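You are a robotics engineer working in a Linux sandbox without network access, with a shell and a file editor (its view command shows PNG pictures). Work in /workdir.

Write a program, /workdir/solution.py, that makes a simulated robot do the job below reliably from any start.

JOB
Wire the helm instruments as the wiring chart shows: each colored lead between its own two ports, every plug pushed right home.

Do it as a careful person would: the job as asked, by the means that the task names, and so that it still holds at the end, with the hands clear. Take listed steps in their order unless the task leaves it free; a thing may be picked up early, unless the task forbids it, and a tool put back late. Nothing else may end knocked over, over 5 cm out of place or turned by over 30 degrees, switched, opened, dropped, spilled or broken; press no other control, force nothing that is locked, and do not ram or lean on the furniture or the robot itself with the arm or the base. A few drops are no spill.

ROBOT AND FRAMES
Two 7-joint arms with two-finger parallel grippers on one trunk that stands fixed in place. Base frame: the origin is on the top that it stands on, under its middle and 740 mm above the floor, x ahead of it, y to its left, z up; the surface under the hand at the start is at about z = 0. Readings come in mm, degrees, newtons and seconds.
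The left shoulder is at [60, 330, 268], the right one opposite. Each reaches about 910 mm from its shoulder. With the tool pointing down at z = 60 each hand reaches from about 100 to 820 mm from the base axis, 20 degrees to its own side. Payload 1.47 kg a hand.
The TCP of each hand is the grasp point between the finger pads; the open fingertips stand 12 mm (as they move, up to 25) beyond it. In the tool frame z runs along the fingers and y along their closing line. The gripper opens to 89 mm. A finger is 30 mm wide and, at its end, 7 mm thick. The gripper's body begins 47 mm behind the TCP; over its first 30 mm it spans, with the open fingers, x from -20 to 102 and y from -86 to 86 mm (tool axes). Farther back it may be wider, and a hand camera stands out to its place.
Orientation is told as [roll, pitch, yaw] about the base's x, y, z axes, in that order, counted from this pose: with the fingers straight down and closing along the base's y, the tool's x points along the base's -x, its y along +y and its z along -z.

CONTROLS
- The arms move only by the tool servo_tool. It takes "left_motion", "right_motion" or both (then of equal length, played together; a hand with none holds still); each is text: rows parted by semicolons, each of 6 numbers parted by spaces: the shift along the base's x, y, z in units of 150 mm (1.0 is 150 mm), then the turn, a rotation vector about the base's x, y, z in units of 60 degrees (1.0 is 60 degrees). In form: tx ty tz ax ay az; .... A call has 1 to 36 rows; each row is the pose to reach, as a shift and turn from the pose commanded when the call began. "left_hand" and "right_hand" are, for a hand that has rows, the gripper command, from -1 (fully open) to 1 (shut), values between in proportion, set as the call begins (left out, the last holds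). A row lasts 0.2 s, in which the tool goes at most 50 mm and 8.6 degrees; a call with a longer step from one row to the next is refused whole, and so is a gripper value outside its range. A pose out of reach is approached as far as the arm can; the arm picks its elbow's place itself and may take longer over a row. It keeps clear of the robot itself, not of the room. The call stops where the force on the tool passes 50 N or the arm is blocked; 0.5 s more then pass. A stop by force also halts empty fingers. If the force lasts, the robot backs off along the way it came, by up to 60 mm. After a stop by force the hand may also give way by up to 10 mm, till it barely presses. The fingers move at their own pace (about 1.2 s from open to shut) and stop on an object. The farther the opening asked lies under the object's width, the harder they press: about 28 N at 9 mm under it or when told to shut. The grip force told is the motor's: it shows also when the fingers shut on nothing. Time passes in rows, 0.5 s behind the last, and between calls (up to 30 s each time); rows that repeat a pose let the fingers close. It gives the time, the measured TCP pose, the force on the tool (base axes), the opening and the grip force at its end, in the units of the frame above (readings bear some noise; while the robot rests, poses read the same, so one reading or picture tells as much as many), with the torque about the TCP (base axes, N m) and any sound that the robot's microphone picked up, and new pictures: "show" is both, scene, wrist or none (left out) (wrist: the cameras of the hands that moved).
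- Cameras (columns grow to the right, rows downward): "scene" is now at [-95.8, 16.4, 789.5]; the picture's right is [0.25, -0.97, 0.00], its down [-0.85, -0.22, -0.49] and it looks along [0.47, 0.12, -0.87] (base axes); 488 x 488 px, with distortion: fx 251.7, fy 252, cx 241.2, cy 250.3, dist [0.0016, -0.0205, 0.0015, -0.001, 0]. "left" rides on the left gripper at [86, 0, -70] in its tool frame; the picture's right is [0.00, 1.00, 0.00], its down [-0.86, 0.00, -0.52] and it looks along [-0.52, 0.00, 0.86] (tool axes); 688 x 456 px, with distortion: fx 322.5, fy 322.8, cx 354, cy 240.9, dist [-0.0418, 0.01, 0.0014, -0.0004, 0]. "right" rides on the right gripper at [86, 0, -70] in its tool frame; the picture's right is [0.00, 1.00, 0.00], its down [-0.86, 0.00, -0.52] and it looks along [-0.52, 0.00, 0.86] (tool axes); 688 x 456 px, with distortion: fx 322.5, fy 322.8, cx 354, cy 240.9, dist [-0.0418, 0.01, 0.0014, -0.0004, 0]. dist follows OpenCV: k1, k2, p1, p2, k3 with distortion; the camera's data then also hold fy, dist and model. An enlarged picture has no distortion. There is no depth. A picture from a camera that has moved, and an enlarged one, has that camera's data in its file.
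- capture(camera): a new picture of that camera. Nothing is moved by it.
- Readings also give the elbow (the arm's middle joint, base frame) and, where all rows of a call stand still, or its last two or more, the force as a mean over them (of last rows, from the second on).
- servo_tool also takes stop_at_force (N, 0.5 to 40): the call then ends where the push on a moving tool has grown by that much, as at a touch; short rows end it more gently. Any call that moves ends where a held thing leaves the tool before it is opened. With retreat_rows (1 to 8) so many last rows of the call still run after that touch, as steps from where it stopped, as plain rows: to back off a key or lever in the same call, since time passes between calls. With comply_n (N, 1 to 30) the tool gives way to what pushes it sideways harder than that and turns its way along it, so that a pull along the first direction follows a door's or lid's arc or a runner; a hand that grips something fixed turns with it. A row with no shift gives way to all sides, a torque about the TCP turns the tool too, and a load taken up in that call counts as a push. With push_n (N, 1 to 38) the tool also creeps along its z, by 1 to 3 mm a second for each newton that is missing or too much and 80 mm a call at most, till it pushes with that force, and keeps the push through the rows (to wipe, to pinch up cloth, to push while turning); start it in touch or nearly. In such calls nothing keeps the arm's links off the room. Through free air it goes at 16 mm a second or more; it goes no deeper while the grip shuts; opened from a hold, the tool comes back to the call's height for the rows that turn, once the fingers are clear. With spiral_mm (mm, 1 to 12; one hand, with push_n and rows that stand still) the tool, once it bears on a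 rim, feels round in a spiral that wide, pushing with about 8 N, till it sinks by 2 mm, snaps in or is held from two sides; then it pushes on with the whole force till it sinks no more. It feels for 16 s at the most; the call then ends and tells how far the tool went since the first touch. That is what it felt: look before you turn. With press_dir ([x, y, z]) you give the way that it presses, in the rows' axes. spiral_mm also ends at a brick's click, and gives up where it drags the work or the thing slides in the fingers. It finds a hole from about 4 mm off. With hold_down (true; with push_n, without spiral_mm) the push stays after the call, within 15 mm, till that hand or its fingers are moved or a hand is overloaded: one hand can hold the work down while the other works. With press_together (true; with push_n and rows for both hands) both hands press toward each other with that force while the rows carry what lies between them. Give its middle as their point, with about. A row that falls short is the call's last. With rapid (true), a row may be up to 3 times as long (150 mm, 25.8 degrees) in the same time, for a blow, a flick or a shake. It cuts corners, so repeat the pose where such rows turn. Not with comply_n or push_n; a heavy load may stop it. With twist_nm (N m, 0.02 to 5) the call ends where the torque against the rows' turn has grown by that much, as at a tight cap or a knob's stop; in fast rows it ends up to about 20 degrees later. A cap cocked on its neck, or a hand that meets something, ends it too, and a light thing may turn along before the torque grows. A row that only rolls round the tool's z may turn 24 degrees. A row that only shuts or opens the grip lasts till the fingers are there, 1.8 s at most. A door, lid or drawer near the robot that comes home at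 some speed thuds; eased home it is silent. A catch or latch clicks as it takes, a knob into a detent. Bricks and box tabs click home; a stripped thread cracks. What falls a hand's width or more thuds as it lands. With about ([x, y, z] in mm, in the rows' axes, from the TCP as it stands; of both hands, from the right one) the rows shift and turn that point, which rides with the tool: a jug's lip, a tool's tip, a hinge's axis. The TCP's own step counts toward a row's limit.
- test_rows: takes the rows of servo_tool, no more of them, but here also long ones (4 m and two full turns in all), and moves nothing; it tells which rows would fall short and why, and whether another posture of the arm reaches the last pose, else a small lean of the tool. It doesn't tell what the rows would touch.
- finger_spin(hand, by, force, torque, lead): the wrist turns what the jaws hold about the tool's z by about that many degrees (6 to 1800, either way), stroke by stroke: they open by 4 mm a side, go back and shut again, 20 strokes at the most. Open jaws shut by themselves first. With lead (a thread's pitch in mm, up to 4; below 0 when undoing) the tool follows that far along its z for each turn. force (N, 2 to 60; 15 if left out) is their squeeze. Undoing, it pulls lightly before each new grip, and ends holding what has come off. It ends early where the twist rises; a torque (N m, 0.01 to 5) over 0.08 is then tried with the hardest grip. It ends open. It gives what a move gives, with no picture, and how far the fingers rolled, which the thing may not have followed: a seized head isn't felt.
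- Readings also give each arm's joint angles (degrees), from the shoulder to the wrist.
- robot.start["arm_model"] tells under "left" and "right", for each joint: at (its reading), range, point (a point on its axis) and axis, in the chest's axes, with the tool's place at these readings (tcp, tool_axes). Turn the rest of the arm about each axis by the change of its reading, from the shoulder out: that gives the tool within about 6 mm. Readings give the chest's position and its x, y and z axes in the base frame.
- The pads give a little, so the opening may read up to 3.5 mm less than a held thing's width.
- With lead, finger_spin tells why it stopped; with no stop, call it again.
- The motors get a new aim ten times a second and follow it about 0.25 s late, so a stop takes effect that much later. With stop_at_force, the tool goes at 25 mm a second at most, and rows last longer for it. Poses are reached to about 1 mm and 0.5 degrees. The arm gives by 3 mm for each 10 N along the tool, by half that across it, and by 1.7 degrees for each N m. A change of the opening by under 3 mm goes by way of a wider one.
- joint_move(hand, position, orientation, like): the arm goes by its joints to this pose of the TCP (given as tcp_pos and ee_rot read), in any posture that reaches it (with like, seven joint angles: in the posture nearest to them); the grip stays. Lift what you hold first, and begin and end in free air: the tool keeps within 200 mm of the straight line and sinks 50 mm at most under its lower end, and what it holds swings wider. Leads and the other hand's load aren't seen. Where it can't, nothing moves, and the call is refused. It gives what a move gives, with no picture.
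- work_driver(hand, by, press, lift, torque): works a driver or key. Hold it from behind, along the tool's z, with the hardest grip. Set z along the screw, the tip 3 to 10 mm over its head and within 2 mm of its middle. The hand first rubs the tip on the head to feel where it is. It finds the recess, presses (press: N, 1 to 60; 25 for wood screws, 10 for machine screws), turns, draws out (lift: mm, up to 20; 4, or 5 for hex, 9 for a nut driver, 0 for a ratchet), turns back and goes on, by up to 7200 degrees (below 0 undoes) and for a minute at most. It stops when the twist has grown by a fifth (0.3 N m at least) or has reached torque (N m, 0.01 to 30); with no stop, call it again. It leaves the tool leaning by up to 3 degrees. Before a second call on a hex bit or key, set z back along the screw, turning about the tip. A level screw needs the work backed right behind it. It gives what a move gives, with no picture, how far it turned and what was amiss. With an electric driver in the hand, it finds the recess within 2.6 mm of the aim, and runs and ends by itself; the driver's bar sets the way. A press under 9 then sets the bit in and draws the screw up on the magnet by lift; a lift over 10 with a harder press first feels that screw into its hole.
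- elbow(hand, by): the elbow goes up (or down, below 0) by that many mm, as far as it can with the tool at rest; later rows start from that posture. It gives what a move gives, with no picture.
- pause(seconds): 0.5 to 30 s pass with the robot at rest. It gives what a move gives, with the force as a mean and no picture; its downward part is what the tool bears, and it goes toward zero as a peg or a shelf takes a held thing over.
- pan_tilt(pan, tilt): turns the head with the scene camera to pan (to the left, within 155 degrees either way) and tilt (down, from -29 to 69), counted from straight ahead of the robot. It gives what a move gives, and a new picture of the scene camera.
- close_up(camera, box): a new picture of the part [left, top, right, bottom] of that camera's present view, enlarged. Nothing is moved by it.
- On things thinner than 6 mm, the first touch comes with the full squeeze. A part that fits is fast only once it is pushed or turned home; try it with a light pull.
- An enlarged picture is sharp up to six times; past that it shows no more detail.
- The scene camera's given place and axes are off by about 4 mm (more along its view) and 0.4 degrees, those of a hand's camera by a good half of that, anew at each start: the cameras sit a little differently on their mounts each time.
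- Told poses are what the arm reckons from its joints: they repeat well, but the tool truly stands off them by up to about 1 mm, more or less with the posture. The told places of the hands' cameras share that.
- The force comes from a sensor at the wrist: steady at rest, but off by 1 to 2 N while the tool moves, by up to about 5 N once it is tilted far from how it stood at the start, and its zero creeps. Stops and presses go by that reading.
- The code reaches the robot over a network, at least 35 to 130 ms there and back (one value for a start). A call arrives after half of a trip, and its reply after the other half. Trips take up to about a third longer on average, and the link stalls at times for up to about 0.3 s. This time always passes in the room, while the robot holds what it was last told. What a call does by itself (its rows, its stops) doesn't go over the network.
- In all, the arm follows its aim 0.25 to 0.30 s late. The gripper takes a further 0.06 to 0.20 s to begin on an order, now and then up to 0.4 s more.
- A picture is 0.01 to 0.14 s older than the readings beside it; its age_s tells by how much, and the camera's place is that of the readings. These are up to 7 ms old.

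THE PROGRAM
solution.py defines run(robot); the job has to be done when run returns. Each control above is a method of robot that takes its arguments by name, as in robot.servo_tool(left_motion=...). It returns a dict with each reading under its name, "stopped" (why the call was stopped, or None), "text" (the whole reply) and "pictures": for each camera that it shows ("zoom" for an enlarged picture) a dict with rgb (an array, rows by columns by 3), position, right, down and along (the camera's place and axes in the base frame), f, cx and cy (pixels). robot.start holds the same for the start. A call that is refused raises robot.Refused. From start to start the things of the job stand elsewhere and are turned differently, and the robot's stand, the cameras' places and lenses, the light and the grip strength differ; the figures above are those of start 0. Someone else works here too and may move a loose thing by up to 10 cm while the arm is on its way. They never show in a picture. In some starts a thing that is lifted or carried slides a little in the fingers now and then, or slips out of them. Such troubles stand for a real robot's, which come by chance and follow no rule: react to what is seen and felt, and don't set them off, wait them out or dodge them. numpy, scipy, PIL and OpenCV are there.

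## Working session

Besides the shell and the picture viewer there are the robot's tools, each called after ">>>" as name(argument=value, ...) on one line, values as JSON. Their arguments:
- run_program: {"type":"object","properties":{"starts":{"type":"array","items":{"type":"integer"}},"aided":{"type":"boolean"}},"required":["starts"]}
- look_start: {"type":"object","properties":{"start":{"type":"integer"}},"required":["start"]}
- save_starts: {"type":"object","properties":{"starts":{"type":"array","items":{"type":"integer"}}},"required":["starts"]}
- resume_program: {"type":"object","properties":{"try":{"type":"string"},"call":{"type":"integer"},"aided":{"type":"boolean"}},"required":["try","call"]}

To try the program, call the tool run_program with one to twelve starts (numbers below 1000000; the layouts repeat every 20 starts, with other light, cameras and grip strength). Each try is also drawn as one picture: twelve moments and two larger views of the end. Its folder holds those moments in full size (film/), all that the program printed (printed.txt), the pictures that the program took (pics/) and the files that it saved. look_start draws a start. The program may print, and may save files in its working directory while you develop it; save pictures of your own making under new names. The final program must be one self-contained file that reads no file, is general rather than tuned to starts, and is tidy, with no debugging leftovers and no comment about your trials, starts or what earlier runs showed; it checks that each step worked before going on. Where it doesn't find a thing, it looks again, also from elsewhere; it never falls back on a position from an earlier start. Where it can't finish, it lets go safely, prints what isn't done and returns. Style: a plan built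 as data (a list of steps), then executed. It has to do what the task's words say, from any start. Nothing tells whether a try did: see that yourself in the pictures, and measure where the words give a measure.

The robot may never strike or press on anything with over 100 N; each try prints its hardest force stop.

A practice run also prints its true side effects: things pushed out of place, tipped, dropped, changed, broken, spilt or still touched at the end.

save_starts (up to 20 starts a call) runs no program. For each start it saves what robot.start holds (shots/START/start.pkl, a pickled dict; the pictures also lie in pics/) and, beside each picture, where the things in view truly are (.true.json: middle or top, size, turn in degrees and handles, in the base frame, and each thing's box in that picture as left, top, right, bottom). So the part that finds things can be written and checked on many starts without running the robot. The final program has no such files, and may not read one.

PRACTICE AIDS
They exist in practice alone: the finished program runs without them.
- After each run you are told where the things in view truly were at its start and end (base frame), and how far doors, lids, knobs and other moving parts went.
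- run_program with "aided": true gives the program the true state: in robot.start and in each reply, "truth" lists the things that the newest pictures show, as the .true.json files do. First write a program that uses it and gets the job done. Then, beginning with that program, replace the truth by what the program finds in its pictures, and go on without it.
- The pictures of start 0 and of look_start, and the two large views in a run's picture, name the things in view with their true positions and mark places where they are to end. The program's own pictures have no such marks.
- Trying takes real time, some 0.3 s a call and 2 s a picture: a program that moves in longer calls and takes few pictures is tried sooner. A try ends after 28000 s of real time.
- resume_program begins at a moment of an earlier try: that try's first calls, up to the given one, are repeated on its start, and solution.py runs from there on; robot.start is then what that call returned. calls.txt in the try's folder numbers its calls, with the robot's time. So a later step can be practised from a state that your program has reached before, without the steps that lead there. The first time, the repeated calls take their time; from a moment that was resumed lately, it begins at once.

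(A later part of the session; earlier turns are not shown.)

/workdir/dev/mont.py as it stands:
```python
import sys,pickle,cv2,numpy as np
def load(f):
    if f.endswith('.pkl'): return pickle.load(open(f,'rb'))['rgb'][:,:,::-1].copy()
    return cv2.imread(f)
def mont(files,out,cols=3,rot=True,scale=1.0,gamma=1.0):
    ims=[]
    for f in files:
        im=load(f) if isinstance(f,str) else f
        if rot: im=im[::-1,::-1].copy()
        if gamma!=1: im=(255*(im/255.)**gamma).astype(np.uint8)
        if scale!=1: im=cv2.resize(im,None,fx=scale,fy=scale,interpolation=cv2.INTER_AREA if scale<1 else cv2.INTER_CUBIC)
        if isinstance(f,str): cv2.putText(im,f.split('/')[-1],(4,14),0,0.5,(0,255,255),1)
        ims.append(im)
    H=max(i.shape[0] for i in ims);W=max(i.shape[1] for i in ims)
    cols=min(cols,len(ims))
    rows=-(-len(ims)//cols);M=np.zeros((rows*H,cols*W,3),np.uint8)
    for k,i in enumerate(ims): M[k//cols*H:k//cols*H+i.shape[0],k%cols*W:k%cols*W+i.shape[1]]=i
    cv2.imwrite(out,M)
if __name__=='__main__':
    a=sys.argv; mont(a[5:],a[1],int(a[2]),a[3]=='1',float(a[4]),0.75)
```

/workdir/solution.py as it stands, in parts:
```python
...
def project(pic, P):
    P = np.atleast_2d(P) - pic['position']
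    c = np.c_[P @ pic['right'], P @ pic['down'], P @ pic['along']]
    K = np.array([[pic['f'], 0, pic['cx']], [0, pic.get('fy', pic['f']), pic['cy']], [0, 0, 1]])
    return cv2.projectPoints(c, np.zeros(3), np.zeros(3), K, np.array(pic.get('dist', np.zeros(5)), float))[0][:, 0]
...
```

View /workdir/tmp/m.png

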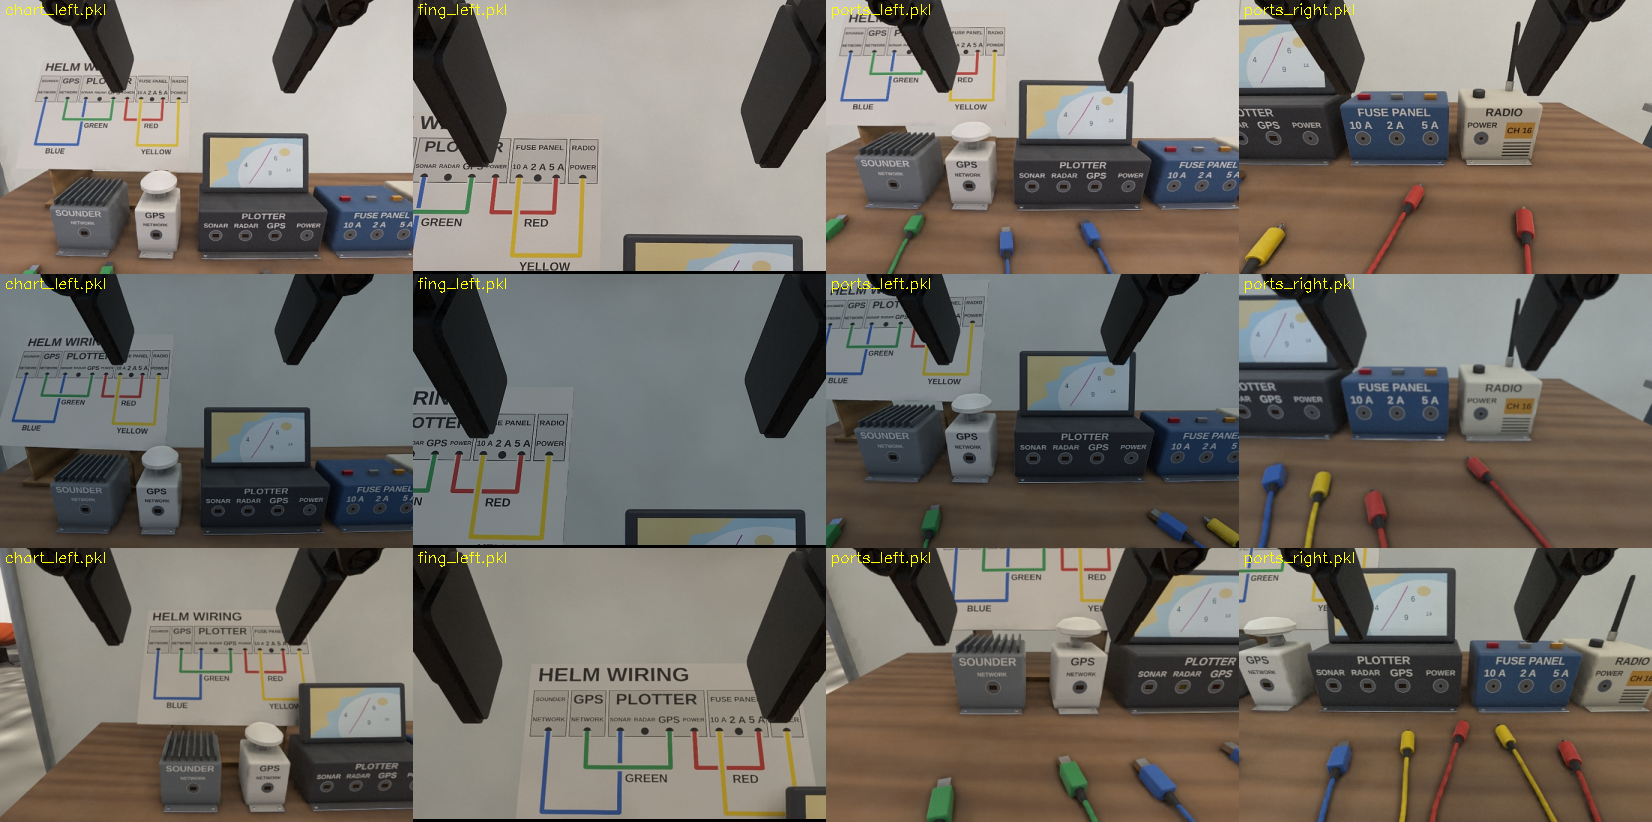

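```bash
cd /workdir
mkdir -p src; cat > src/a_head.py <<'EOF'
"""Wire the helm instruments as the wiring chart shows.

The hand cameras find the row of ports, read the chart and find the plugs. The chart
becomes a plan with one step for each plug. A step takes the plug from above, measures
it in the fingers together with its port, and pushes it home by force control.
Lengths are in mm and angles in degrees; places are in the base frame unless said otherwise.
"""
from dataclasses import dataclass

import cv2
import numpy as np
from scipy import ndimage
from scipy.spatial import cKDTree
from scipy.spatial.transform import Rotation

# The parts. A plug's own frame lies in the middle of its body, with x toward its tip.
HUES = {"blue": 218.0, "green": 135.0, "red": 1.0, "yellow": 50.0}
PORT_HEIGHT, RING_RADIUS = 42.0, 12.0
BODY_HALF, PLUG_RADIUS, BOOT_LENGTH, CABLE_RADIUS = 14.0, 8.0, 10.0, 2.3
TIP_LENGTH = {"box": 14.0, "barrel": 10.0}
BODY_WIDTH = {"box": 17.0, "barrel": 16.0}

# The robot. A hand's frame lies at its TCP and has the base's axes when it points down.
SIDES = {"left": 1.0, "right": -1.0}
FULL_GAP, FINGER_REACH, FINGER_HALF = 88.8, 25.4, 15.0
X, Y, Z = np.eye(3)


class Trouble(Exception):
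    """A step did not go as it should."""


def turn(yaw=0.0, pitch_up=0.0, roll=0.0):
    return Rotation.from_euler("xyz", [roll, -pitch_up, yaw], degrees=True)


def heading(yaw):
    return np.array([np.cos(np.radians(yaw)), np.sin(np.radians(yaw)), 0.0])


def yaw_of(vector):
    return float(np.degrees(np.arctan2(vector[1], vector[0])))


def wrap(angle):
    return (angle + 180.0) % 360.0 - 180.0


def at_height(point, z):
    return np.array([point[0], point[1], z], float)


def grid(xs, ys, zs):
    """All combinations of the coordinates, as an array [x, y, z, 3]."""
    return np.stack(np.meshgrid(xs, ys, zs, indexing="ij"), -1).astype(float)


EOF
cat > src/b_view.py <<'EOF'
# ---------------------------------------------------------------- pictures

class View:
    """A white-balanced picture together with its camera."""

    def __init__(self, picture, shift=0.0, white=1.0):
        self.rgb = (picture["rgb"] / np.asarray(white)).astype(np.float32)
        self.size = np.array(self.rgb.shape[1::-1])
        self.origin = np.asarray(picture["position"], float) + shift
        self.axes = np.array([picture[k] for k in ("right", "down", "along")], float)
        self.focal = np.array([picture["f"], picture.get("fy", picture["f"])])
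        self.centre = np.array([picture["cx"], picture["cy"]])
        self.dist = np.asarray(picture.get("dist", np.zeros(5)), float)
        self.tints = {}

    def project(self, points):
        local = (np.asarray(points, float) - self.origin) @ self.axes.T
        flat = np.clip(local[..., :2] / np.maximum(local[..., 2:], 1.0), -3.0, 3.0)
        x, y = flat[..., 0], flat[..., 1]
        k1, k2, p1, p2, k3 = self.dist
        r2 = x * x + y * y
        radial = 1 + r2 * (k1 + r2 * (k2 + r2 * k3))
        bent = np.stack([x * radial + 2 * p1 * x * y + p2 * (r2 + 2 * x * x),
                         y * radial + 2 * p2 * x * y + p1 * (r2 + 2 * y * y)], -1)
        return bent * self.focal + self.centre

    def sees(self, points, margin=0.0):
        pixels = self.project(points)
        return ((pixels >= margin) & (pixels <= self.size - 1 - margin)).all(-1)

    def pixels_per_mm(self, point):
        return self.focal[0] / ((point - self.origin) @ self.axes[2])

    def brightness(self):
        return np.log(cv2.GaussianBlur(self.rgb.mean(2), (0, 0), 0.7) + 8.0)

    def tint(self, colour):
        """How much each pixel looks like that colour of lead, from 0 to 1."""
        if colour not in self.tints:
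            smooth = cv2.GaussianBlur(self.rgb, (0, 0), 0.8)
            hue, _, value = cv2.split(cv2.cvtColor(smooth, cv2.COLOR_RGB2HSV))
            saturation = (value - smooth.min(2)) / (value + 8.0)
            width, least = (12.0, 0.45) if colour in ("red", "yellow") else (35.0, 0.33)
            near = np.clip(1.5 - np.abs(wrap(hue - HUES[colour])) / width, 0, 1)
            self.tints[colour] = near * np.clip(0.5 + (saturation - least) / 0.4, 0, 1)
        return self.tints[colour]


def sample(image, pixels):
    """Interpolated values of an image; NaN outside it."""
    return ndimage.map_coordinates(image, [pixels[..., 1], pixels[..., 0]], order=1,
                                   cval=np.nan, prefilter=False)


def falling_edges(image, pixels, normals, reach):
    """How far along each normal the image falls most steeply, and by how much."""
    steps = np.arange(-np.ceil(reach) - 3, np.ceil(reach) + 3.1, 0.5)
    lines = sample(image, pixels[:, None] + normals[:, None] * steps[:, None])
    fall = np.nan_to_num(-ndimage.gaussian_filter1d(lines, 2.0, axis=1, order=1, mode="nearest"))
    weighted = fall * (1 - 0.5 * (steps / steps[-1]) ** 2)
    best = 1 + weighted[:, 1:-1].argmax(1)
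    before, peak, after = (fall[np.arange(len(best)), best + k] for k in (-1, 0, 1))
    between = np.clip(0.5 * (after - before) / np.maximum(2 * peak - before - after, 1e-9), -1, 1)
    return steps[best] + 0.5 * between, 8.0 * peak


def fit_outline(image, outline, place, start, spread, reaches, contrast, expected=None):
    """Move a model until its outline lies on falling edges of the image.

    outline(state) gives model points and their outward normals in the picture, and
    place(state, points) their pixels. spread is how far the state may lie from the expected.
    Gives the state and the share of the outline that found an edge.
    """
    state, spread = np.array(start, float), np.asarray(spread, float)
    expected = state.copy() if expected is None else np.asarray(expected, float)
    for reach in reaches:
        points, normals = outline(state)
        pixels = place(state, points)
        offsets, falls = falling_edges(image, pixels, normals, reach)
        slopes = np.stack([((place(state + nudge, points) - pixels) * normals).sum(1) / 0.01
                           for nudge in 0.01 * np.eye(len(state))], 1)
        trust = np.clip(falls / contrast - 0.5, 0, 1)
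        change = np.zeros(len(state))
        for tolerance in np.geomspace(reach, max(0.7, reach / 6), 6):
            weights = 0.1 * trust / (1 + ((offsets - slopes @ change) / tolerance) ** 2) ** 2
            change = np.linalg.solve((slopes.T * weights) @ slopes + np.diag(spread ** -2),
                                     (slopes.T * weights) @ offsets
                                     + (expected - state) / spread ** 2)
        state += change
    found = (falls > contrast) & (np.abs(offsets - slopes @ change) < max(1.5, reach / 2))
    return state, float(found.mean())


def white_of(view):
    """The camera's colour cast, from the brightest part of a picture of the room."""
    pixels = view.rgb.reshape(-1, 3)
    pixels = pixels[pixels.max(1) < 250]
    light = pixels.sum(1)
    white = np.median(pixels[light >= np.percentile(light, 75)], 0)
    return white / white.mean()


def finger_edges():
    """Points on the outline of the open fingertips, and a point just outside each."""
    half = FULL_GAP / 2
    edges = [([-9.0, half, -PADZ], [9.0, half, -PADZ], -Y),
             ([PADX, half, -5.0], [PADX, half, 20.0], -Y),
             ([-TIPX, half + 2.5, -12.0], [-TIPX, half + 6.0, -12.0], -Z)]
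    points = np.vstack([np.linspace(a, b, 12) for a, b, _ in edges])
    outside = points + np.repeat([out for _, _, out in edges], 12, 0)
    along = points + np.repeat([np.subtract(b, a) / 20 for a, b, _ in edges], 12, 0)
    return [np.vstack([p, p * [1, -1, 1]]) for p in (points, outside, along)]


def camera_shift(view, position, rotation):
    """How far the camera sits off its told place (hand frame), by where it sees the fingers."""
    points, outside, along = finger_edges()

    def place(shift, model):
        return view.project(position + rotation.apply(model - shift))

    def outline(shift):
        pixels = place(shift, points)
        normals = (place(shift, along) - pixels)[:, ::-1] * [1, -1]
        normals *= np.sign((normals * (place(shift, outside) - pixels)).sum(1))[:, None]
        return points, normals / np.linalg.norm(normals, axis=1)[:, None]

    scale = view.pixels_per_mm(position)
    return fit_outline(-view.brightness(), outline, place, np.zeros(3), [3.0] * 3,
                       np.array([6, 3, 1.5, 0.7]) * scale, 0.15)


EOF
cat > dev/t_cal.py <<'EOF'
import pickle,glob,numpy as np
np.set_printoptions(precision=2,suppress=True,linewidth=200)
PADZ,PADX,TIPX=11,15,13
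exec(open('src/a_head.py').read()+open('src/b_view.py').read())
def L(f): return pickle.load(open(f,'rb'))
S=[]
for d in sorted(glob.glob('runs/008*')):
    for h in SIDES:
        p=L(f'{d}/fing_{h}.pkl');v=View(p);st=p['state'];pos=np.array(st[h+'_tcp_pos']);R=Rotation.from_euler('xyz',st[h+'_ee_rot'],degrees=True)
        s,q=camera_shift(v,pos,R);S.append(s)
        pts,_,al=finger_edges();px=v.project(pos+R.apply(pts-s))
        print(d[-7:],h,s,round(q,2),R.inv().apply(v.origin-pos),R.inv().apply(v.axes[2]).round(4).tolist(),white_of(View(L(f'{d}/chart_{h}.pkl'))),st[h+'_finger_gap'])
print(np.mean(S,0),np.std(S,0))
im=cv2.resize(p['rgb'][:,:,::-1],None,fx=2,fy=2)
for u in px: cv2.circle(im,tuple(np.round(u*2+.5).astype(int)),1,(0,0,255),-1)
cv2.imwrite('tmp/m.png',(255*(im/255.)**.6).astype(np.uint8)[250:])
EOF
python3 dev/t_cal.py
```

```text
_start1 left [-0.01 -0.33 -0.29] 1.0 [-85.53   0.16  71.12] [0.5177, -0.0003, -0.8556] [1.   1.01 0.99] 88.8
_start1 right [ 2.42 -1.11  1.01] 1.0 [-85.84  -0.49  71.56] [0.5172, 0.0005, -0.8559] [1.01 1.01 0.98] 88.8
start12 left [-0.7  -1.53 -0.75] 0.99 [-85.37  -0.17  70.51] [0.5155, -0.0003, -0.8568] [1.06 1.02 0.93] 88.8
start12 right [ 2.09  0.04 -0.72] 0.71 [-84.47   0.11  70.3 ] [0.516, 0.001, -0.8566] [1.07 1.01 0.91] 88.8
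start13 left [ 2.29  1.07 -4.47] 0.99 [-85.72   0.12  70.76] [0.5163, 0.0005, -0.8564] [1.03 1.02 0.95] 88.7
start13 right [ 1.08 -0.01 -0.15] 1.0 [-85.21   0.39  71.92] [0.5164, 0.0013, -0.8564] [1.01 1.03 0.96] 88.7
start15 left [-1.68  2.55 -0.49] 1.0 [-85.63   0.15  70.64] [0.5149, -0.0, -0.8572] [0.92 1.02 1.06] 88.8
start15 right [ 3.55  0.07 -3.58] 1.0 [-85.15   0.2   71.71] [0.5149, -0.0001, -0.8573] [0.96 1.02 1.02] 88.8
start17 left [ 3.44  2.14 -0.83] 1.0 [-85.61  -0.03  70.07] [0.5173, 0.0002, -0.8558] [1.06 1.02 0.92] 88.7
start17 right [-1.4   2.24 -0.23] 0.85 [-84.75   0.86  71.05] [0.5175, -0.0007, -0.8558] [1.03 1.03 0.94] 88.7
start19 left [ 0.1  -1.75  5.  ] 1.0 [-85.22   0.42  70.69] [0.5176, 0.001, -0.8557] [1.02 1.03 0.95] 88.8
start19 right [ 0.96 -2.4  -3.4 ] 1.0 [-84.8    1.07  72.06] [0.5159, 0.0011, -0.8567] [1.07 1.02 0.92] 88.8
_start2 left [ 3.01 -1.5  -0.29] 0.83 [-85.61   0.3   70.49] [0.5182, -0.0005, -0.8553] [1.07 1.02 0.9 ] 88.8
_start2 right [-0.91  0.9  -1.33] 1.0 [-85.89  -0.08  72.29] [0.5179, 0.0011, -0.8554] [1.05 1.02 0.93] 88.8
_start4 left [-2.32  1.83  1.53] 0.99 [-85.26  -0.13  70.28] [0.516, 0.0008, -0.8565] [1.03 1.   0.97] 88.8
_start4 right [ 3.88 -0.24 -4.43] 0.85 [-84.43   0.37  70.43] [0.5151, 0.0, -0.8572] [1.04 1.01 0.95] 88.8
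_start5 left [-0.8  -0.06 -0.74] 0.72 [-85.75   0.43  70.63] [0.5203, 0.0007, -0.8539] [1.03 1.02 0.95] 88.8
_start5 right [ 0.82 -0.87 -1.32] 1.0 [-85.44   0.14  71.85] [0.517, 0.0017, -0.8561] [1.06 1.03 0.91] 88.8
_start6 left [ 2.36  0.43 -0.54] 1.0 [-85.65   0.59  70.55] [0.5174, -0.0011, -0.8557] [1.05 1.02 0.93] 88.8
_start6 right [-0.96  0.24  3.5 ] 1.0 [-85.53   0.56  71.54] [0.5173, -0.0014, -0.8558] [1.05 1.03 0.92] 88.8
_start7 left [ 2.78 -1.04 -2.3 ] 0.99 [-85.53  -0.02  70.8 ] [0.5162, 0.0008, -0.8566] [1.07 1.01 0.92] 88.7
_start7 right [-1.34 -1.77 -3.19] 1.0 [-85.28  -0.42  71.28] [0.515, -0.0006, -0.8572] [1.03 1.02 0.95] 88.7
_start9 left [-1.32  1.33  3.56] 1.0 [-85.6    0.43  70.77] [0.5154, -0.0017, -0.8571] [1.05 1.01 0.94] 88.8
_start9 right [-0.47  0.77  4.1 ] 1.0 [-85.42   0.15  72.13] [0.5157, -0.0004, -0.8568] [1.04 1.02 0.94] 88.8
[ 0.7   0.04 -0.43] [1.88 1.35 2.51]
```

View /workdir/tmp/m.png

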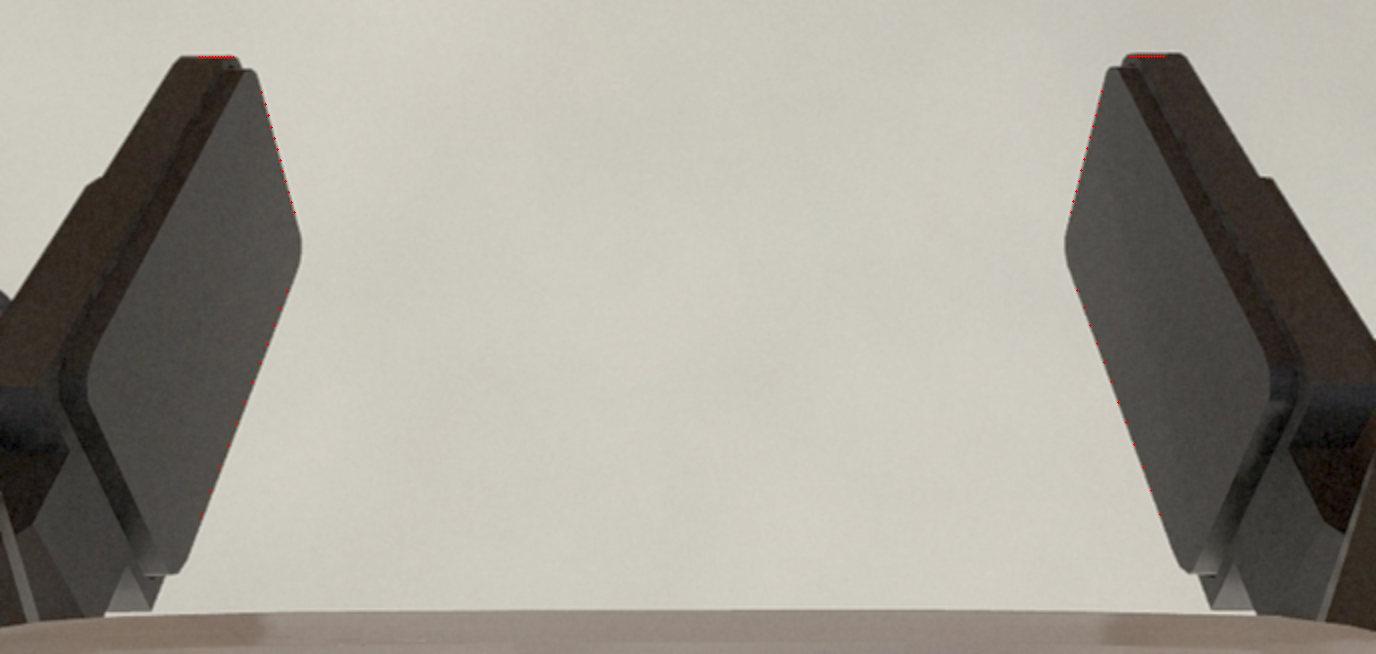

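```bash
cd /workdir; python3 - <<'EOF'
import pickle,glob,numpy as np
np.set_printoptions(precision=4,suppress=True,linewidth=200)
from scipy.spatial.transform import Rotation
def L(f): return pickle.load(open(f,'rb'))
M=[]
for i in range(20):
    s=L(f'shots/{i}/start.pkl')
    for h in ('left','right'):
        p=s['pictures'][h];R=Rotation.from_euler('xyz',s[h+'_ee_rot'],degrees=True).inv()
        M.append(np.r_[R.apply(p['position']-s[h+'_tcp_pos']),R.apply(p['along']),R.apply(p['right'])])
print(np.mean(M,0),np.std(M,0))
for d in sorted(glob.glob('runs/008*'))[:5]:
    for h in ('left','right'):
        a,b=L(f'{d}/chart_{h}.pkl'),L(f'{d}/fing_{h}.pkl');print(a['position'],b['position'],a['state'][h+'_tcp_pos'],a['state'][h+'_ee_rot'],a['state'][h+'_joint angles'],L(f'{d}/ports_{h}.pkl')['state'][h+'_joint angles'])
EOF
```

```text
[-85.8229   0.0612  70.8862   0.517    0.0002  -0.856   -0.0002   1.       0.0001] [0.5411 0.4091 0.3844 0.0008 0.0008 0.0005 0.0008 0.     0.001 ]
[189.5 220.4 320.2] [189.5 220.4 320.3] [300.3, 220.1, 330.1] [0.2, -44.8, -0.2] [67.9, -79.2, -7.1, 163.2, -48.2, 77.7, -111.8] [64.4, -56.2, -25.2, 174.5, -64.7, 50.7, -94.5]
[ 188.2 -219.8  320.6] [ 188.3 -219.9  320.5] [299.6, -219.6, 330.6] [0.0, -45.0, -0.1] [46.7, -79.2, 2.4, 165.5, -32.9, 64.4, -125.5] [39.3, -52.8, -0.2, 177.4, -41.5, 33.8, -110.0]
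[190.1 219.7 319.7] [190.  219.7 319.7] [300.2, 220.2, 330.4] [-0.2, -45.1, 0.3] [39.9, -80.0, 5.7, 166.2, -26.7, 61.0, -130.9] [33.1, -53.5, 7.9, 178.3, -30.3, 30.6, -117.9]
[ 190.4 -219.6  319. ] [ 190.4 -219.6  319.1] [299.8, -219.9, 329.5] [0.0, -45.2, -0.1] [53.9, -79.1, -1.1, 165.1, -39.0, 68.3, -120.1] [47.1, -52.4, -8.8, 176.0, -50.1, 38.7, -104.3]
[189.6 220.  320.1] [189.5 220.  320.1] [300.2, 220.2, 330.1] [0.1, -44.7, 0.1] [71.7, -79.4, -8.5, 162.7, -50.3, 80.5, -109.5] [70.3, -58.2, -30.1, 173.9, -68.5, 55.6, -92.4]
[ 188.5 -219.9  320.4] [ 188.4 -219.9  320.4] [299.5, -220.6, 329.8] [-0.4, -45.0, 0.1] [44.1, -79.5, 3.8, 165.8, -30.6, 63.3, -127.5] [37.4, -53.0, 2.1, 177.6, -37.6, 32.7, -112.9]
[189.7 221.2 320. ] [189.7 221.2 320. ] [300.2, 220.8, 330.6] [-0.2, -45.0, 0.0] [-37.1, -113.1, 30.3, 162.3, 54.3, 86.3, 159.8] [-21.3, -115.1, 52.6, 170.2, 64.5, 81.7, 169.6]
[ 188.9 -219.4  320.2] [ 188.9 -219.4  320.3] [299.8, -220.0, 330.0] [0.3, -45.1, -0.4] [24.7, -83.3, 15.0, 167.4, -8.5, 56.3, -145.6] [23.5, -56.5, 24.9, 179.2, -5.0, 28.1, -133.4]
[190.4 219.8 319.5] [190.3 219.8 319.4] [300.4, 219.9, 330.2] [-0.1, -44.9, 0.1] [23.9, -83.2, 15.4, 167.3, -7.6, 56.2, -146.7] [22.6, -57.2, 27.5, 179.5, -1.8, 27.9, -134.7]
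[ 190.  -219.2  320.8] [ 190.  -219.2  320.8] [300.2, -220.0, 330.1] [0.2, -44.8, -0.1] [55.4, -78.9, -2.2, 164.6, -40.1, 69.3, -119.4] [48.6, -52.6, -10.2, 176.1, -52.1, 39.3, -102.8]
```

```bash
cd /workdir; python3 - <<'EOF'
import pickle,glob,numpy as np
np.set_printoptions(precision=2,suppress=True,linewidth=200)
from scipy.spatial.transform import Rotation
def L(f): return pickle.load(open(f,'rb'))
for d in ['runs/008_start2','runs/008_start19']:
    for h,cs in (('left',['blue','green']),('right',['red','yellow'])):
        for n in ['ready_'+h,'chart_'+h,'ports_'+h]+[a+c for c in cs for a in ('hover_','held_')]:
            p=L(f'{d}/{n}.pkl');s=p['state'];R=Rotation.from_euler('xyz',s[h+'_ee_rot'],degrees=True)
            print(d[-3:],n,p['position']-s[h+'_tcp_pos']-R.apply([-85.8,0,70.5]),s[h+'_ee_rot'])
EOF
```

```text
rt2 ready_left [-0.1   0.45  0.1 ] [0.0, 0.0, 0.1]
rt2 chart_left [0.14 0.3  0.13] [0.0, -44.9, 0.0]
rt2 ports_left [-0.14  0.43  0.14] [0.1, -35.3, -0.1]
rt2 hover_blue [-0.24  0.35  0.25] [0.3, 0.1, 2.8]
rt2 held_blue [-0.38  0.72 -0.25] [-0.1, -0.1, 2.9]
rt2 hover_green [-0.14  0.31  0.35] [0.2, 0.1, 4.8]
rt2 held_green [-0.29  0.18  0.  ] [0.3, 0.2, 4.9]
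rt2 ready_right [-0.85 -0.15  1.  ] [0.0, 0.2, -0.1]
rt2 chart_right [-1.24 -0.17  1.2 ] [-0.3, -45.3, 0.0]
rt2 ports_right [-0.88 -0.29  0.76] [0.0, -35.0, -0.2]
rt2 hover_red [-0.83 -0.17  0.8 ] [-0.3, 0.2, -19.4]
rt2 held_red [-0.83 -0.44  0.8 ] [0.2, 0.2, -18.8]
rt2 hover_yellow [-0.75 -0.02  0.8 ] [-0.1, 0.2, 15.8]
rt2 held_yellow [-0.89 -0.23  0.95] [0.0, -0.1, 16.2]
t19 ready_left [ 0.5  0.5 -0.1] [0.0, 0.0, 0.0]
t19 chart_left [0.18 0.42 0.44] [0.1, -44.7, 0.1]
t19 ports_left [0.73 0.51 0.96] [0.0, -35.1, -0.1]
t19 hover_blue [0.5  0.19 0.25] [-0.2, -0.1, -44.7]
t19 held_blue [0.35 0.24 0.25] [0.0, -0.1, -45.1]
t19 hover_green [0.1  0.58 0.  ] [0.0, 0.4, 37.8]
t19 held_green [ 0.04  0.41 -0.15] [0.1, -0.1, 38.1]
t19 ready_right [0.12 1.3  0.65] [0.0, -0.1, 0.0]
t19 chart_right [-0.4   1.08  1.81] [-0.1, -45.1, 0.0]
t19 ports_right [-0.18  1.    0.66] [0.0, -35.0, 0.0]
t19 hover_red [-0.51  0.86  1.05] [-0.3, 0.1, -36.9]
t19 held_red [-0.53  0.98  0.85] [0.1, -0.3, -36.8]
t19 hover_yellow [-0.64  0.76  1.05] [-0.2, 0.1, -1.0]
t19 held_yellow [-0.46  0.63  0.9 ] [0.3, 0.2, -1.1]
```

```bash
cd /workdir; cat > src/c_ports.py <<'EOF'
# ---------------------------------------------------------------- ports and chart

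@dataclass
class Port:
    centre: np.ndarray
    kind: str
    clarity: float


def circle(radius, yaw=0.0, count=48):
    """An upright circle round the origin that faces along a heading."""
    angles = np.linspace(0, 2 * np.pi, count, endpoint=False)
    return radius * (np.outer(np.cos(angles), heading(yaw + 90)) + np.outer(np.sin(angles), Z))


def fit_ring(view, light, guess, yaw, spread, reach):
    """Centre of the ring round a port, and the share of it that is seen."""
    rim = circle(RING_RADIUS, yaw)
    ring, face = (sample(light, view.project(guess + rim * k)) for k in (0.8, 1.25))
    on_light_face = np.nan_to_num(face - ring).mean() > 0.3

    def place(centre, points):
        return view.project(centre + points)

    def outline(centre):
        pixels = place(centre, rim)
        normals = (np.roll(pixels, 1, 0) - np.roll(pixels, -1, 0))[:, ::-1] * [1, -1]
        normals *= np.sign(normals[0] @ (pixels[0] - pixels.mean(0)))
        return rim, normals / np.linalg.norm(normals, axis=1)[:, None]

    reaches = np.maximum(np.geomspace(reach, 0.5, 4) * view.pixels_per_mm(guess), 1.5)
    return fit_outline(-light if on_light_face else light, outline, place, guess, spread,
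                       reaches, 0.08, expected=at_height(guess, PORT_HEIGHT))


def ring_contrast(view, light, centres, yaw=0.0):
    """How well a ring round each centre stands out from the face about it."""
    ring, face = (sample(light, view.project(centres[..., None, :] + circle(radius, yaw, 16)))
                  for radius in (RING_RADIUS - 0.5, RING_RADIUS + 1.5))
    steps = np.sort(np.clip(np.nan_to_num(ring - face), -1, 1), -1)
    return np.maximum(steps[..., 1:5].mean(-1), -steps[..., -5:-1].mean(-1))


def find_ports(view):
    """The empty ports that a picture shows."""
    light = view.brightness()
    centres = grid(np.arange(380, 640, 1.5), view.origin[1] + np.arange(-450, 450),
                   [PORT_HEIGHT])[:, :, 0]
    contrast, seen = np.zeros(centres.shape[:2]), view.sees(centres, 12)
    contrast[seen] = ring_contrast(view, light, centres[seen])
    ports = []
    for guess in centres[(contrast > 0.05) & (contrast == ndimage.maximum_filter(contrast, 21))]:
        centre, share = fit_ring(view, light, guess, 0.0, [8.0, 8.0, 0.5], 1.5)
        sides = grid([0], [-5.2, -4.8, 4.8, 5.2], [-2, 0, 2])
        poles = grid([0], [-2, 0, 2], [-8, 8])
        hole, side, disc = (np.median(sample(light, view.project(centre + spots)))
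                            for spots in (circle(1.0), sides, poles))
        if share > 0.75 and np.ptp(sample(light, view.project(centre + circle(9.8)))) < 0.7:
            kind = "box" if disc - side > max(0.2, 0.4 * (disc - hole)) else "barrel"
            ports.append(Port(centre, kind, share / np.linalg.norm(centre - view.origin)))
    return ports


class Panel:
    """The row of ports, from left to right, and the upright plane of their faces."""

    def __init__(self, sightings):
        places = np.array([port.centre for port in sightings])
        lines = [np.abs((places - place) @ heading(yaw)) < 10.0
                 for place in places for yaw in range(-20, 21)]
        in_row = [port for port, on in zip(sightings, max(lines, key=np.sum)) if on]
        self.ports = []
        for port in sorted(in_row, key=lambda port: -port.clarity):
            if all(np.linalg.norm(port.centre - other.centre) > 25.0 for other in self.ports):
                self.ports.append(port)
        self.ports.sort(key=lambda port: -port.centre[1])
        places = np.array([port.centre for port in self.ports])
        self.middle = places.mean(0)
        along = np.linalg.svd((places - self.middle)[:, :2])[2][0]
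        self.yaw = yaw_of(along * np.sign(along[1])) - 90.0
        self.inward, self.leftward = heading(self.yaw), heading(self.yaw + 90.0)

    def room(self, points):
        """How far points lie in front of the faces."""
        return (self.middle - points) @ self.inward


EOF
cat > dev/common.py <<'EOF'
import pickle,glob,time,sys,json,numpy as np
np.set_printoptions(precision=1,suppress=True,linewidth=220)
PADZ,PADX,TIPX=11,14.5,13.6
for f in sorted(glob.glob('src/[a-y]*.py')): exec(compile(open(f).read(),f,'exec'))
sys.path.insert(0,'dev')
from mont import mont
def L(f): return pickle.load(open(f,'rb'))
def hp(p,h): st=p['state']; return np.array(st[h+'_tcp_pos']),Rotation.from_euler('xyz',st[h+'_ee_rot'],degrees=True)
_c={}
def cal(d,h):
    if (d,h) not in _c:
        p=L(f'{d}/fing_{h}.pkl'); _c[d,h]=camera_shift(View(p),*hp(p,h))[0],white_of(View(p))
    return _c[d,h]
def V(d,h,n):
    p=L(f'{d}/{n}.pkl');s,w=cal(d,h);v=View(p,hp(p,h)[1].apply(s),w);v.pic=p;return v
def bgr(v): return np.clip(v.rgb[:,:,::-1],0,255).astype(np.uint8).copy()
EOF
cat > dev/t_ports.py <<'EOF'
exec(open('dev/common.py').read())
for d in sorted(glob.glob('runs/008*')):
  for names in (['ports_'],['ports0_','ports1_']):
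    t=time.time();S=[p for h in SIDES for n in names for p in find_ports(V(d,h,n+h))]
    P=Panel(S);c=np.array([p.centre for p in P.ports])
    print(d[-7:],len(S),''.join(p.kind[1] for p in P.ports),'yaw %.1f'%P.yaw,P.middle,P.room(c),-np.diff(c[:,1]),[p.centre for p in S if abs(P.room(p.centre))>10],'%.1f'%(time.time()-t))
EOF
python3 dev/t_ports.py
```

```text
_start1 1 o yaw -90.0 [480.9 -19.8  42. ] [0.] [] [] 1.9
_start1 3 ooa yaw 0.3 [482.6  -3.6  42. ] [-0.  0. -0.] [110.4  60.3] [] 2.0
start12 5 oooaa yaw -0.4 [479.  -47.2  42. ] [ 0.3 -0.4  0.1 -0.   0.1] [ 53.5  55.3  59.4 187.5] [] 2.1
start12 7 oooaaaa yaw -0.2 [479.8 -87.8  42. ] [-0.1  0.1  0.1  0.1 -0.4 -0.   0.2] [54.7 54.8 59.7 83.2 52.  51.8] [] 2.1
start13 11 ooooaa yaw -0.6 [478.4  60.5  42. ] [-0.7  1.   0.4 -0.1 -1.   0.3] [110.6  54.4  54.7  59.8  87.1] [] 2.0
start13 13 oooaaaa yaw -0.1 [478.1 -39.5  42. ] [-0.1 -0.1 -0.2  0.6  0.2 -0.  -0.3] [54.6 54.7 64.7 81.9 51.6 51.6] [] 2.1
start15 4 oooa yaw -0.1 [478.2 106.   42. ] [-0.1  0.1  0.  -0. ] [54.1 55.  59.8] [] 2.1
start15 11 oooaaaa yaw -0.7 [477.4  10.8  42. ] [ 0.7  0.2 -0.6 -1.2  0.5  0.3  0.1] [54.8 54.9 59.8 84.8 51.4 51.3] [] 2.3
start17 3 ooa yaw -0.9 [479.8 -64.1  42. ] [-0.4  2.  -1.6] [223.4  61.4] [] 1.9
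start17 9 oooaaaa yaw 0.2 [ 479.3 -144.6   42. ] [ 0.2  0.7 -1.1 -0.6 -0.1  0.3  0.6] [243.9 109.1  60.2  82.7  51.8  51.7] [] 1.9
start19 7 oooaaaa yaw -0.1 [477.1 -87.9  42. ] [-0.1 -0.3  0.4  0.1 -0.   0.  -0.1] [54.8 56.1 59.6 82.6 51.1 51.7] [] 2.2
start19 8 oooaaaa yaw 0.0 [478.3 -87.6  42. ] [-0. -0.  0.  0.  0. -0. -0.] [54.9 55.4 59.9 82.7 51.6 51.6] [] 2.0
_start2 3 oa yaw -1.1 [ 476.2 -111.5   42. ] [ 0. -0.] [302.9] [array([ 495.6, -172.5,   42. ])] 2.2
_start2 6 ooaaaa yaw -0.1 [477.6 -99.6  42. ] [ 1.  -1.9  0.   0.2  0.3  0.3] [244.4 169.9  81.9  51.3  51.3] [] 2.1
_start4 9 ooooaaa yaw -0.2 [478.9  71.7  42. ] [-1.7  1.   0.9  0.   0.8  0.3 -1.3] [110.9  54.5  54.   59.9  83.1 105.8] [] 2.7
_start4 14 oooaaaa yaw 0.1 [479.5  12.1  42. ] [-0.2  0.2  0.4 -0.3 -0.1 -0.   0.1] [54.7 54.8 60.5 83.3 52.1 52.1] [] 2.3
_start5 6 oaaaa yaw -0.8 [ 476.3 -148.1   42. ] [-0.9  1.   0.4  0.  -0.5] [63.  82.3 51.2 51.5] [] 1.9
_start5 8 ooaaaa yaw -0.2 [ 477.3 -109.1   42. ] [-0.1  0.   0.1  0.2 -0.1 -0.1] [110.   59.8  82.5  51.3  51.5] [] 2.1
_start6 3 ooa yaw 0.3 [479.4  27.   42. ] [ 0. -0.  0.] [56.4 60.3] [] 2.0
_start6 6 oooaa yaw -0.1 [479.8  21.3  42. ] [-0.1  0.1  0.  -0.  -0. ] [54.9 55.1 60.2 83.1] [] 2.1
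_start7 8 oooaa yaw 1.6 [476.6 -26.8  42. ] [ 0.3  1.7 -2.1 -1.5  1.6] [54.2 57.5 59.  83.4] [] 2.1
_start7 12 ooooaaaa yaw 0.7 [477. -35.  42.] [-2.   1.1  2.   2.7 -1.8 -1.1 -0.7 -0.3] [241.1  54.   54.1  63.3  82.9  51.8  52. ] [] 2.0
_start9 6 ooaaaa yaw -0.1 [476.4 -20.4  42. ] [-0.8  0.8  0.1  0.4 -0.1 -0.4] [54.8 58.8 82.7 51.2 51.5] [] 1.9
_start9 12 ooooaaaa yaw -0.2 [478.2  63.1  42. ] [-0.2 -0.9  1.9 -1.2  1.   0.3 -0.1 -0.6] [243.7  56.8  53.1  61.   82.2  51.6  51.6] [] 1.9
```

```bash
cd /workdir; cat > dev/t_prof.py <<'EOF'
exec(open('dev/common.py').read())
from scipy.optimize import minimize
rs=np.arange(9.5,14.1,0.3)
print(rs)
def prof(v,c):
    l=v.brightness();return np.array([sample(l,v.project(c+circle(r))) for r in rs])
for f,c in [('004_start0/rz1',[480.3,-116.3,42.6]),('004_start0/rz0',[480.4,-246,42]),('004_start0/rz2',[480,78.4,42.8]),('004_start0/lz0',[480.3,433.3,39.5]),('004_start0/lz1',[480.3,298.5,39.6])]:
    v=View(L(f'runs/{f}.pkl'));c=np.array(c)
    def cost(d):
        p=prof(v,c+[0,*d]);p=p-p.mean(0);return -p.mean(1).var()/p.var()
    r=minimize(cost,[0.01,0.01],method='Powell');print(f,r.x,'%.2f'%r.fun,np.exp(prof(v,c+[0,*r.x]).mean(1)).round())
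mont([bgr(V('runs/008_start1',h,n+h)) for h in SIDES for n in ('ports1_','ports0_')],'tmp/m.png',4,True,0.65)
EOF
python3 dev/t_prof.py
```

```text
[ 9.5  9.8 10.1 10.4 10.7 11.  11.3 11.6 11.9 12.2 12.5 12.8 13.1 13.4 13.7 14. ]
004_start0/rz1 [0.1 0.1] -0.99 [ 55.  55.  55.  55.  57.  78. 111. 118. 103.  64.  48.  48.  48.  48.  48.  48.]
004_start0/rz0 [0.1 0.2] -1.00 [ 54.  54.  54.  54.  56.  75. 106. 114. 117. 125. 129. 129. 129. 129. 129. 129.]
004_start0/rz2 [0. 0.] -1.00 [ 70.  70.  70.  70.  73. 103. 139. 144. 115.  59.  40.  40.  40.  40.  40.  40.]
004_start0/lz0 [0.  0.1] -1.00 [ 56.  56.  56.  56.  57.  67.  96. 115. 114.  96.  77.  73.  73.  73.  73.  73.]
004_start0/lz1 [-0.2 -0. ] -1.00 [ 53.  53.  53.  53.  53.  64.  92. 110. 113. 123. 133. 135. 134. 134. 134. 134.]
```

View /workdir/tmp/m.png

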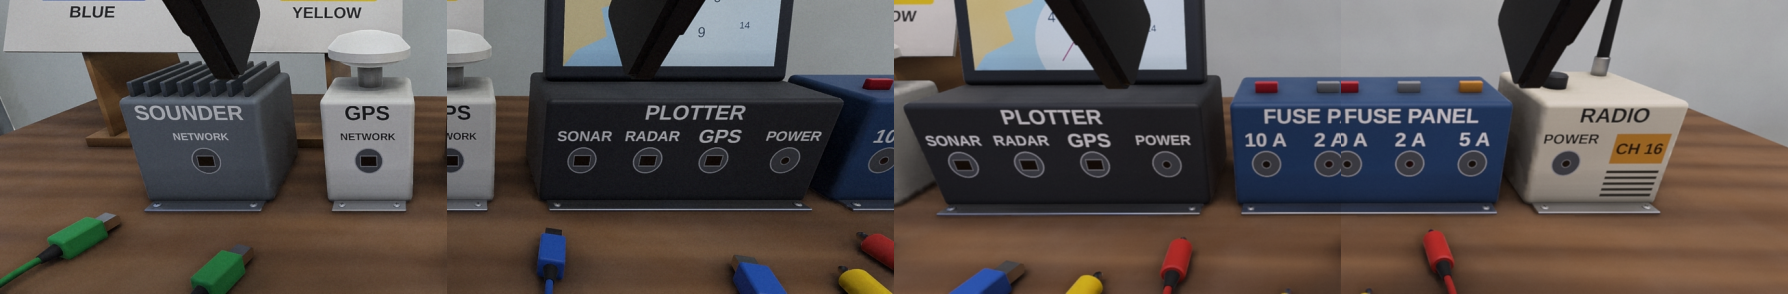

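```bash
cd /workdir; python3 - <<'EOF'
s=open('src/c_ports.py').read()
a=s.index('def fit_ring');b=s.index('class Panel')
s=s[:a]+'''def fit_ring(view, guess, yaw, spread, reach):
    """Centre of the dark disc in the light ring round a port, and the share of it seen."""
    rim = circle(DISC_RADIUS, yaw)
    level = np.nan_to_num(sample(view.grey, view.project(guess + 0.8 * rim))).mean() + 10.0

    def place(centre, points):
        return view.project(centre + points)

    def outline(centre):
        pixels = place(centre, rim)
        normals = (np.roll(pixels, 1, 0) - np.roll(pixels, -1, 0))[:, ::-1] * [1, -1]
        normals *= np.sign(normals[0] @ (pixels[0] - pixels.mean(0)))
        return rim, normals / np.linalg.norm(normals, axis=1)[:, None]

    reaches = np.maximum(np.geomspace(reach, 0.5, 4) * view.pixels_per_mm(guess), 1.5)
    return fit_outline(-view.grey / level, outline, place, guess, spread, reaches, 0.08,
                       expected=at_height(guess, PORT_HEIGHT))


def ringness(view, centres, yaw=0.0):
    """How evenly a dark disc gives way to a light ring all round each centre, from 0 to 1."""
    rims = np.stack([circle(DISC_RADIUS + out, yaw, 14) for out in (-1.5, 0.5, 2.5)])
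    levels = np.nan_to_num(sample(view.grey, view.project(centres[:, None, None] + rims)))
    steps = np.diff(np.log(levels + 8.0), axis=1)
    steps = (steps / (np.linalg.norm(steps, axis=1, keepdims=True) + 0.08)).mean(-1)
    return np.linalg.norm(steps, axis=1) * (steps[:, 0] > 0)


def find_ports(view):
    """The empty ports that a picture shows."""
    centres = grid(np.arange(400, 600, 1.25), view.origin[1] + np.arange(-450, 450),
                   [PORT_HEIGHT])[:, :, 0]
    score, seen = np.zeros(centres.shape[:2]), view.sees(centres, 12)
    score[seen] = ringness(view, centres[seen])
    ports = []
    for guess in centres[(score > 0.55) & (score == ndimage.maximum_filter(score, 25))]:
        centre, share = fit_ring(view, guess, 0.0, [8.0, 8.0, 0.05], 1.0)
        ends, poles = grid([0], [-5, -4.5, 4.5, 5], [-2, 0, 2]), grid([0], [-2, 0, 2], [-8, 8])
        hole, end, disc = (np.median(sample(view.grey, view.project(centre + spots)))
                           for spots in (circle(1.0), ends, poles))
        if share > 0.8:
            kind = "box" if abs(end - hole) < abs(end - disc) else "barrel"
            ports.append(Port(centre, kind, share / np.linalg.norm(centre - view.origin)))
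    return ports


'''+s[b:]
open('src/c_ports.py','w').write(s)
s=open('src/a_head.py').read().replace("PORT_HEIGHT, RING_RADIUS = 42.0, 12.0","PORT_HEIGHT, DISC_RADIUS = 42.0, 11.0");open('src/a_head.py','w').write(s)
s=open('src/b_view.py').read()
s=s.replace('''    def brightness(self):
        return np.log(cv2.GaussianBlur(self.rgb.mean(2), (0, 0), 0.7) + 8.0)

''','').replace("        self.size = ","        self.grey = cv2.GaussianBlur(self.rgb.mean(2), (0, 0), 0.7)\n        self.size = ").replace("-view.brightness()","-view.grey / np.median(view.grey)").replace("* scale, 0.15)","* scale, 0.1)")
open('src/b_view.py','w').write(s)
EOF
python3 dev/t_ports.py
```

```text
_start1 3 ooa yaw 0.2 [482.1  63.   42. ] [-0.1  0.2 -0. ] [135.5 547.1] [] 3.7
_start1 14 oooooaaaaa yaw 0.2 [483.6 -43.1  42. ] [ 0.6  0.8 -0.5 -0.5 -0.7 -0.7 -0.2  0.1  0.2  0.9] [135.5 110.8  55.4  53.6  60.4  83.7  52.4  52.6  78.6] [] 2.5
start12 3 ooa yaw -0.3 [480.7  64.5  42. ] [-0.  0. -0.] [136.1 543.6] [] 2.9
start12 14 oooooaaaaa yaw -0.3 [481.4 -42.   42. ] [ 0.2  0.5  0.3  0.3 -1.1 -0.8 -0.3 -0.   0.1  0.9] [136.2 110.2  55.   52.3  60.9  83.8  52.2  51.9  77.2] [] 2.6
start13 3 ooa yaw -0.0 [479.3 113.   42. ] [-0.  0. -0.] [135.4 546.4] [] 3.3
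start13 12 oooooaaaaa yaw 0.0 [479.4   6.7  42. ] [-0.3  0.2  0.   0.2  0.1  0.1 -0.1 -0.2 -0.2  0.1] [135.2 109.7  54.8  54.9  59.8  86.3  51.7  51.8  77.7] [] 2.3
start15 3 oo yaw -17.1 [524.7 447.   42. ] [-0. -0.] [295.7] [array([ 475.8, -244.3,   42. ])] 2.7
start15 10 oooooaaaa yaw -0.2 [479.1  81.6  42. ] [ 0.8  0.7 -0.3 -0.3 -0.6 -0.8 -0.8 -1.   2.3] [134.9 109.7  54.9  55.   59.9  82.8  52.  129.2] [] 2.1
start17 4 ooa yaw 0.1 [479.1 -36.1  42. ] [-0.4  0.5 -0.1] [134.9 542.5] [] 2.6
start17 15 oooooaaaaa yaw 0.1 [ 480.8 -141.7   42. ] [ 1.1  1.7 -1.6 -1.2 -1.  -0.7 -0.1  0.2  0.4  1.3] [134.7 107.3  55.6  55.5  60.2  83.1  51.9  51.8  77. ] [] 2.5
start19 2 oa yaw -0.1 [479.  -71.3  42. ] [-0.  0.] [542.7] [] 2.6
start19 11 oooooaaaaa yaw -0.1 [479.4 -42.   42. ] [ 0.3  0.1  0.5 -1.8  0.3  0.1  0.2  0.  -0.1  0.3] [134.8 108.9  56.4  54.2  60.1  82.9  51.7  51.7  77.1] [] 2.5
_start2 3 ooa yaw -0.4 [477.5  14.6  42. ] [ 0.9 -1.1  0.2] [134.9 539.3] [] 2.4
_start2 12 oooooaaaa yaw -0.1 [480.2 -74.4  42. ] [ 2.2  1.  -0.8 -1.3 -2.1 -2.8  0.7  0.9  2.2] [134.6 110.6  55.5  55.9  61.1  78.9 103.   76.4] [] 2.4
_start4 3 ooa yaw -0.0 [480.7 163.9  42. ] [-0.4  0.5 -0.1] [136.2 545.2] [] 2.7
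_start4 16 oooooaaaaa yaw -0.0 [480.6  57.7  42. ] [-0.5  0.3  0.   0.3  0.4 -0.1 -0.1 -0.2 -0.2 -0. ] [136.  109.9  54.9  54.9  59.6  83.5  52.3  52.2  78.1] [] 2.5
_start5 3 ooa yaw -0.5 [480.4  65.1  42. ] [ 0.2 -0.2  0. ] [136.4 543.3] [] 2.7
_start5 13 oooooaaaaa yaw -0.5 [480.1 -42.2  42. ] [ 0.6  0.3 -1.3 -1.6  1.1  0.8  0.6 -0.1 -0.3 -0. ] [136.5 110.5  54.9  55.6  60.1  82.8  51.5  51.7  76.9] [] 2.6
_start6 3 ooa yaw -0.2 [480.6 112.8  42. ] [-0.2  0.2 -0. ] [135.7 543.8] [] 3.0
_start6 14 oooooaaaaa yaw -0.0 [481.1   6.2  42. ] [ 0.1  0.6 -0.3 -0.1 -0.1 -0.1 -0.7 -0.6 -0.   1.1] [135.3 110.2  55.1  55.3  60.3  81.3  52.1  52.1  77.6] [] 2.6
_start7 3 ooa yaw 0.6 [477.   62.4  42. ] [-0.7  0.8 -0.2] [133.7 544.2] [] 3.0
_start7 11 oooooaaaaa yaw 0.5 [479.8 -43.   42. ] [ 0.4  2.4 -1.6 -1.1 -1.  -0.7 -0.1  0.1  0.4  1.2] [133.6 108.8  55.1  55.1  60.1  83.2  52.   52.1  77.9] [] 2.6
_start9 3 ooa yaw -0.2 [480.1 162.7  42. ] [-0.  0. -0.] [135.3 543.4] [] 3.2
_start9 17 oooooaaaaa yaw -0.2 [480.4  56.3  42. ] [ 0.5  0.5 -0.5 -0.4 -0.7 -0.8  0.9  0.5  0.1  0. ] [134.8 109.8  55.   55.3  60.2  82.2  51.8  51.8  77.4] [] 2.7
```

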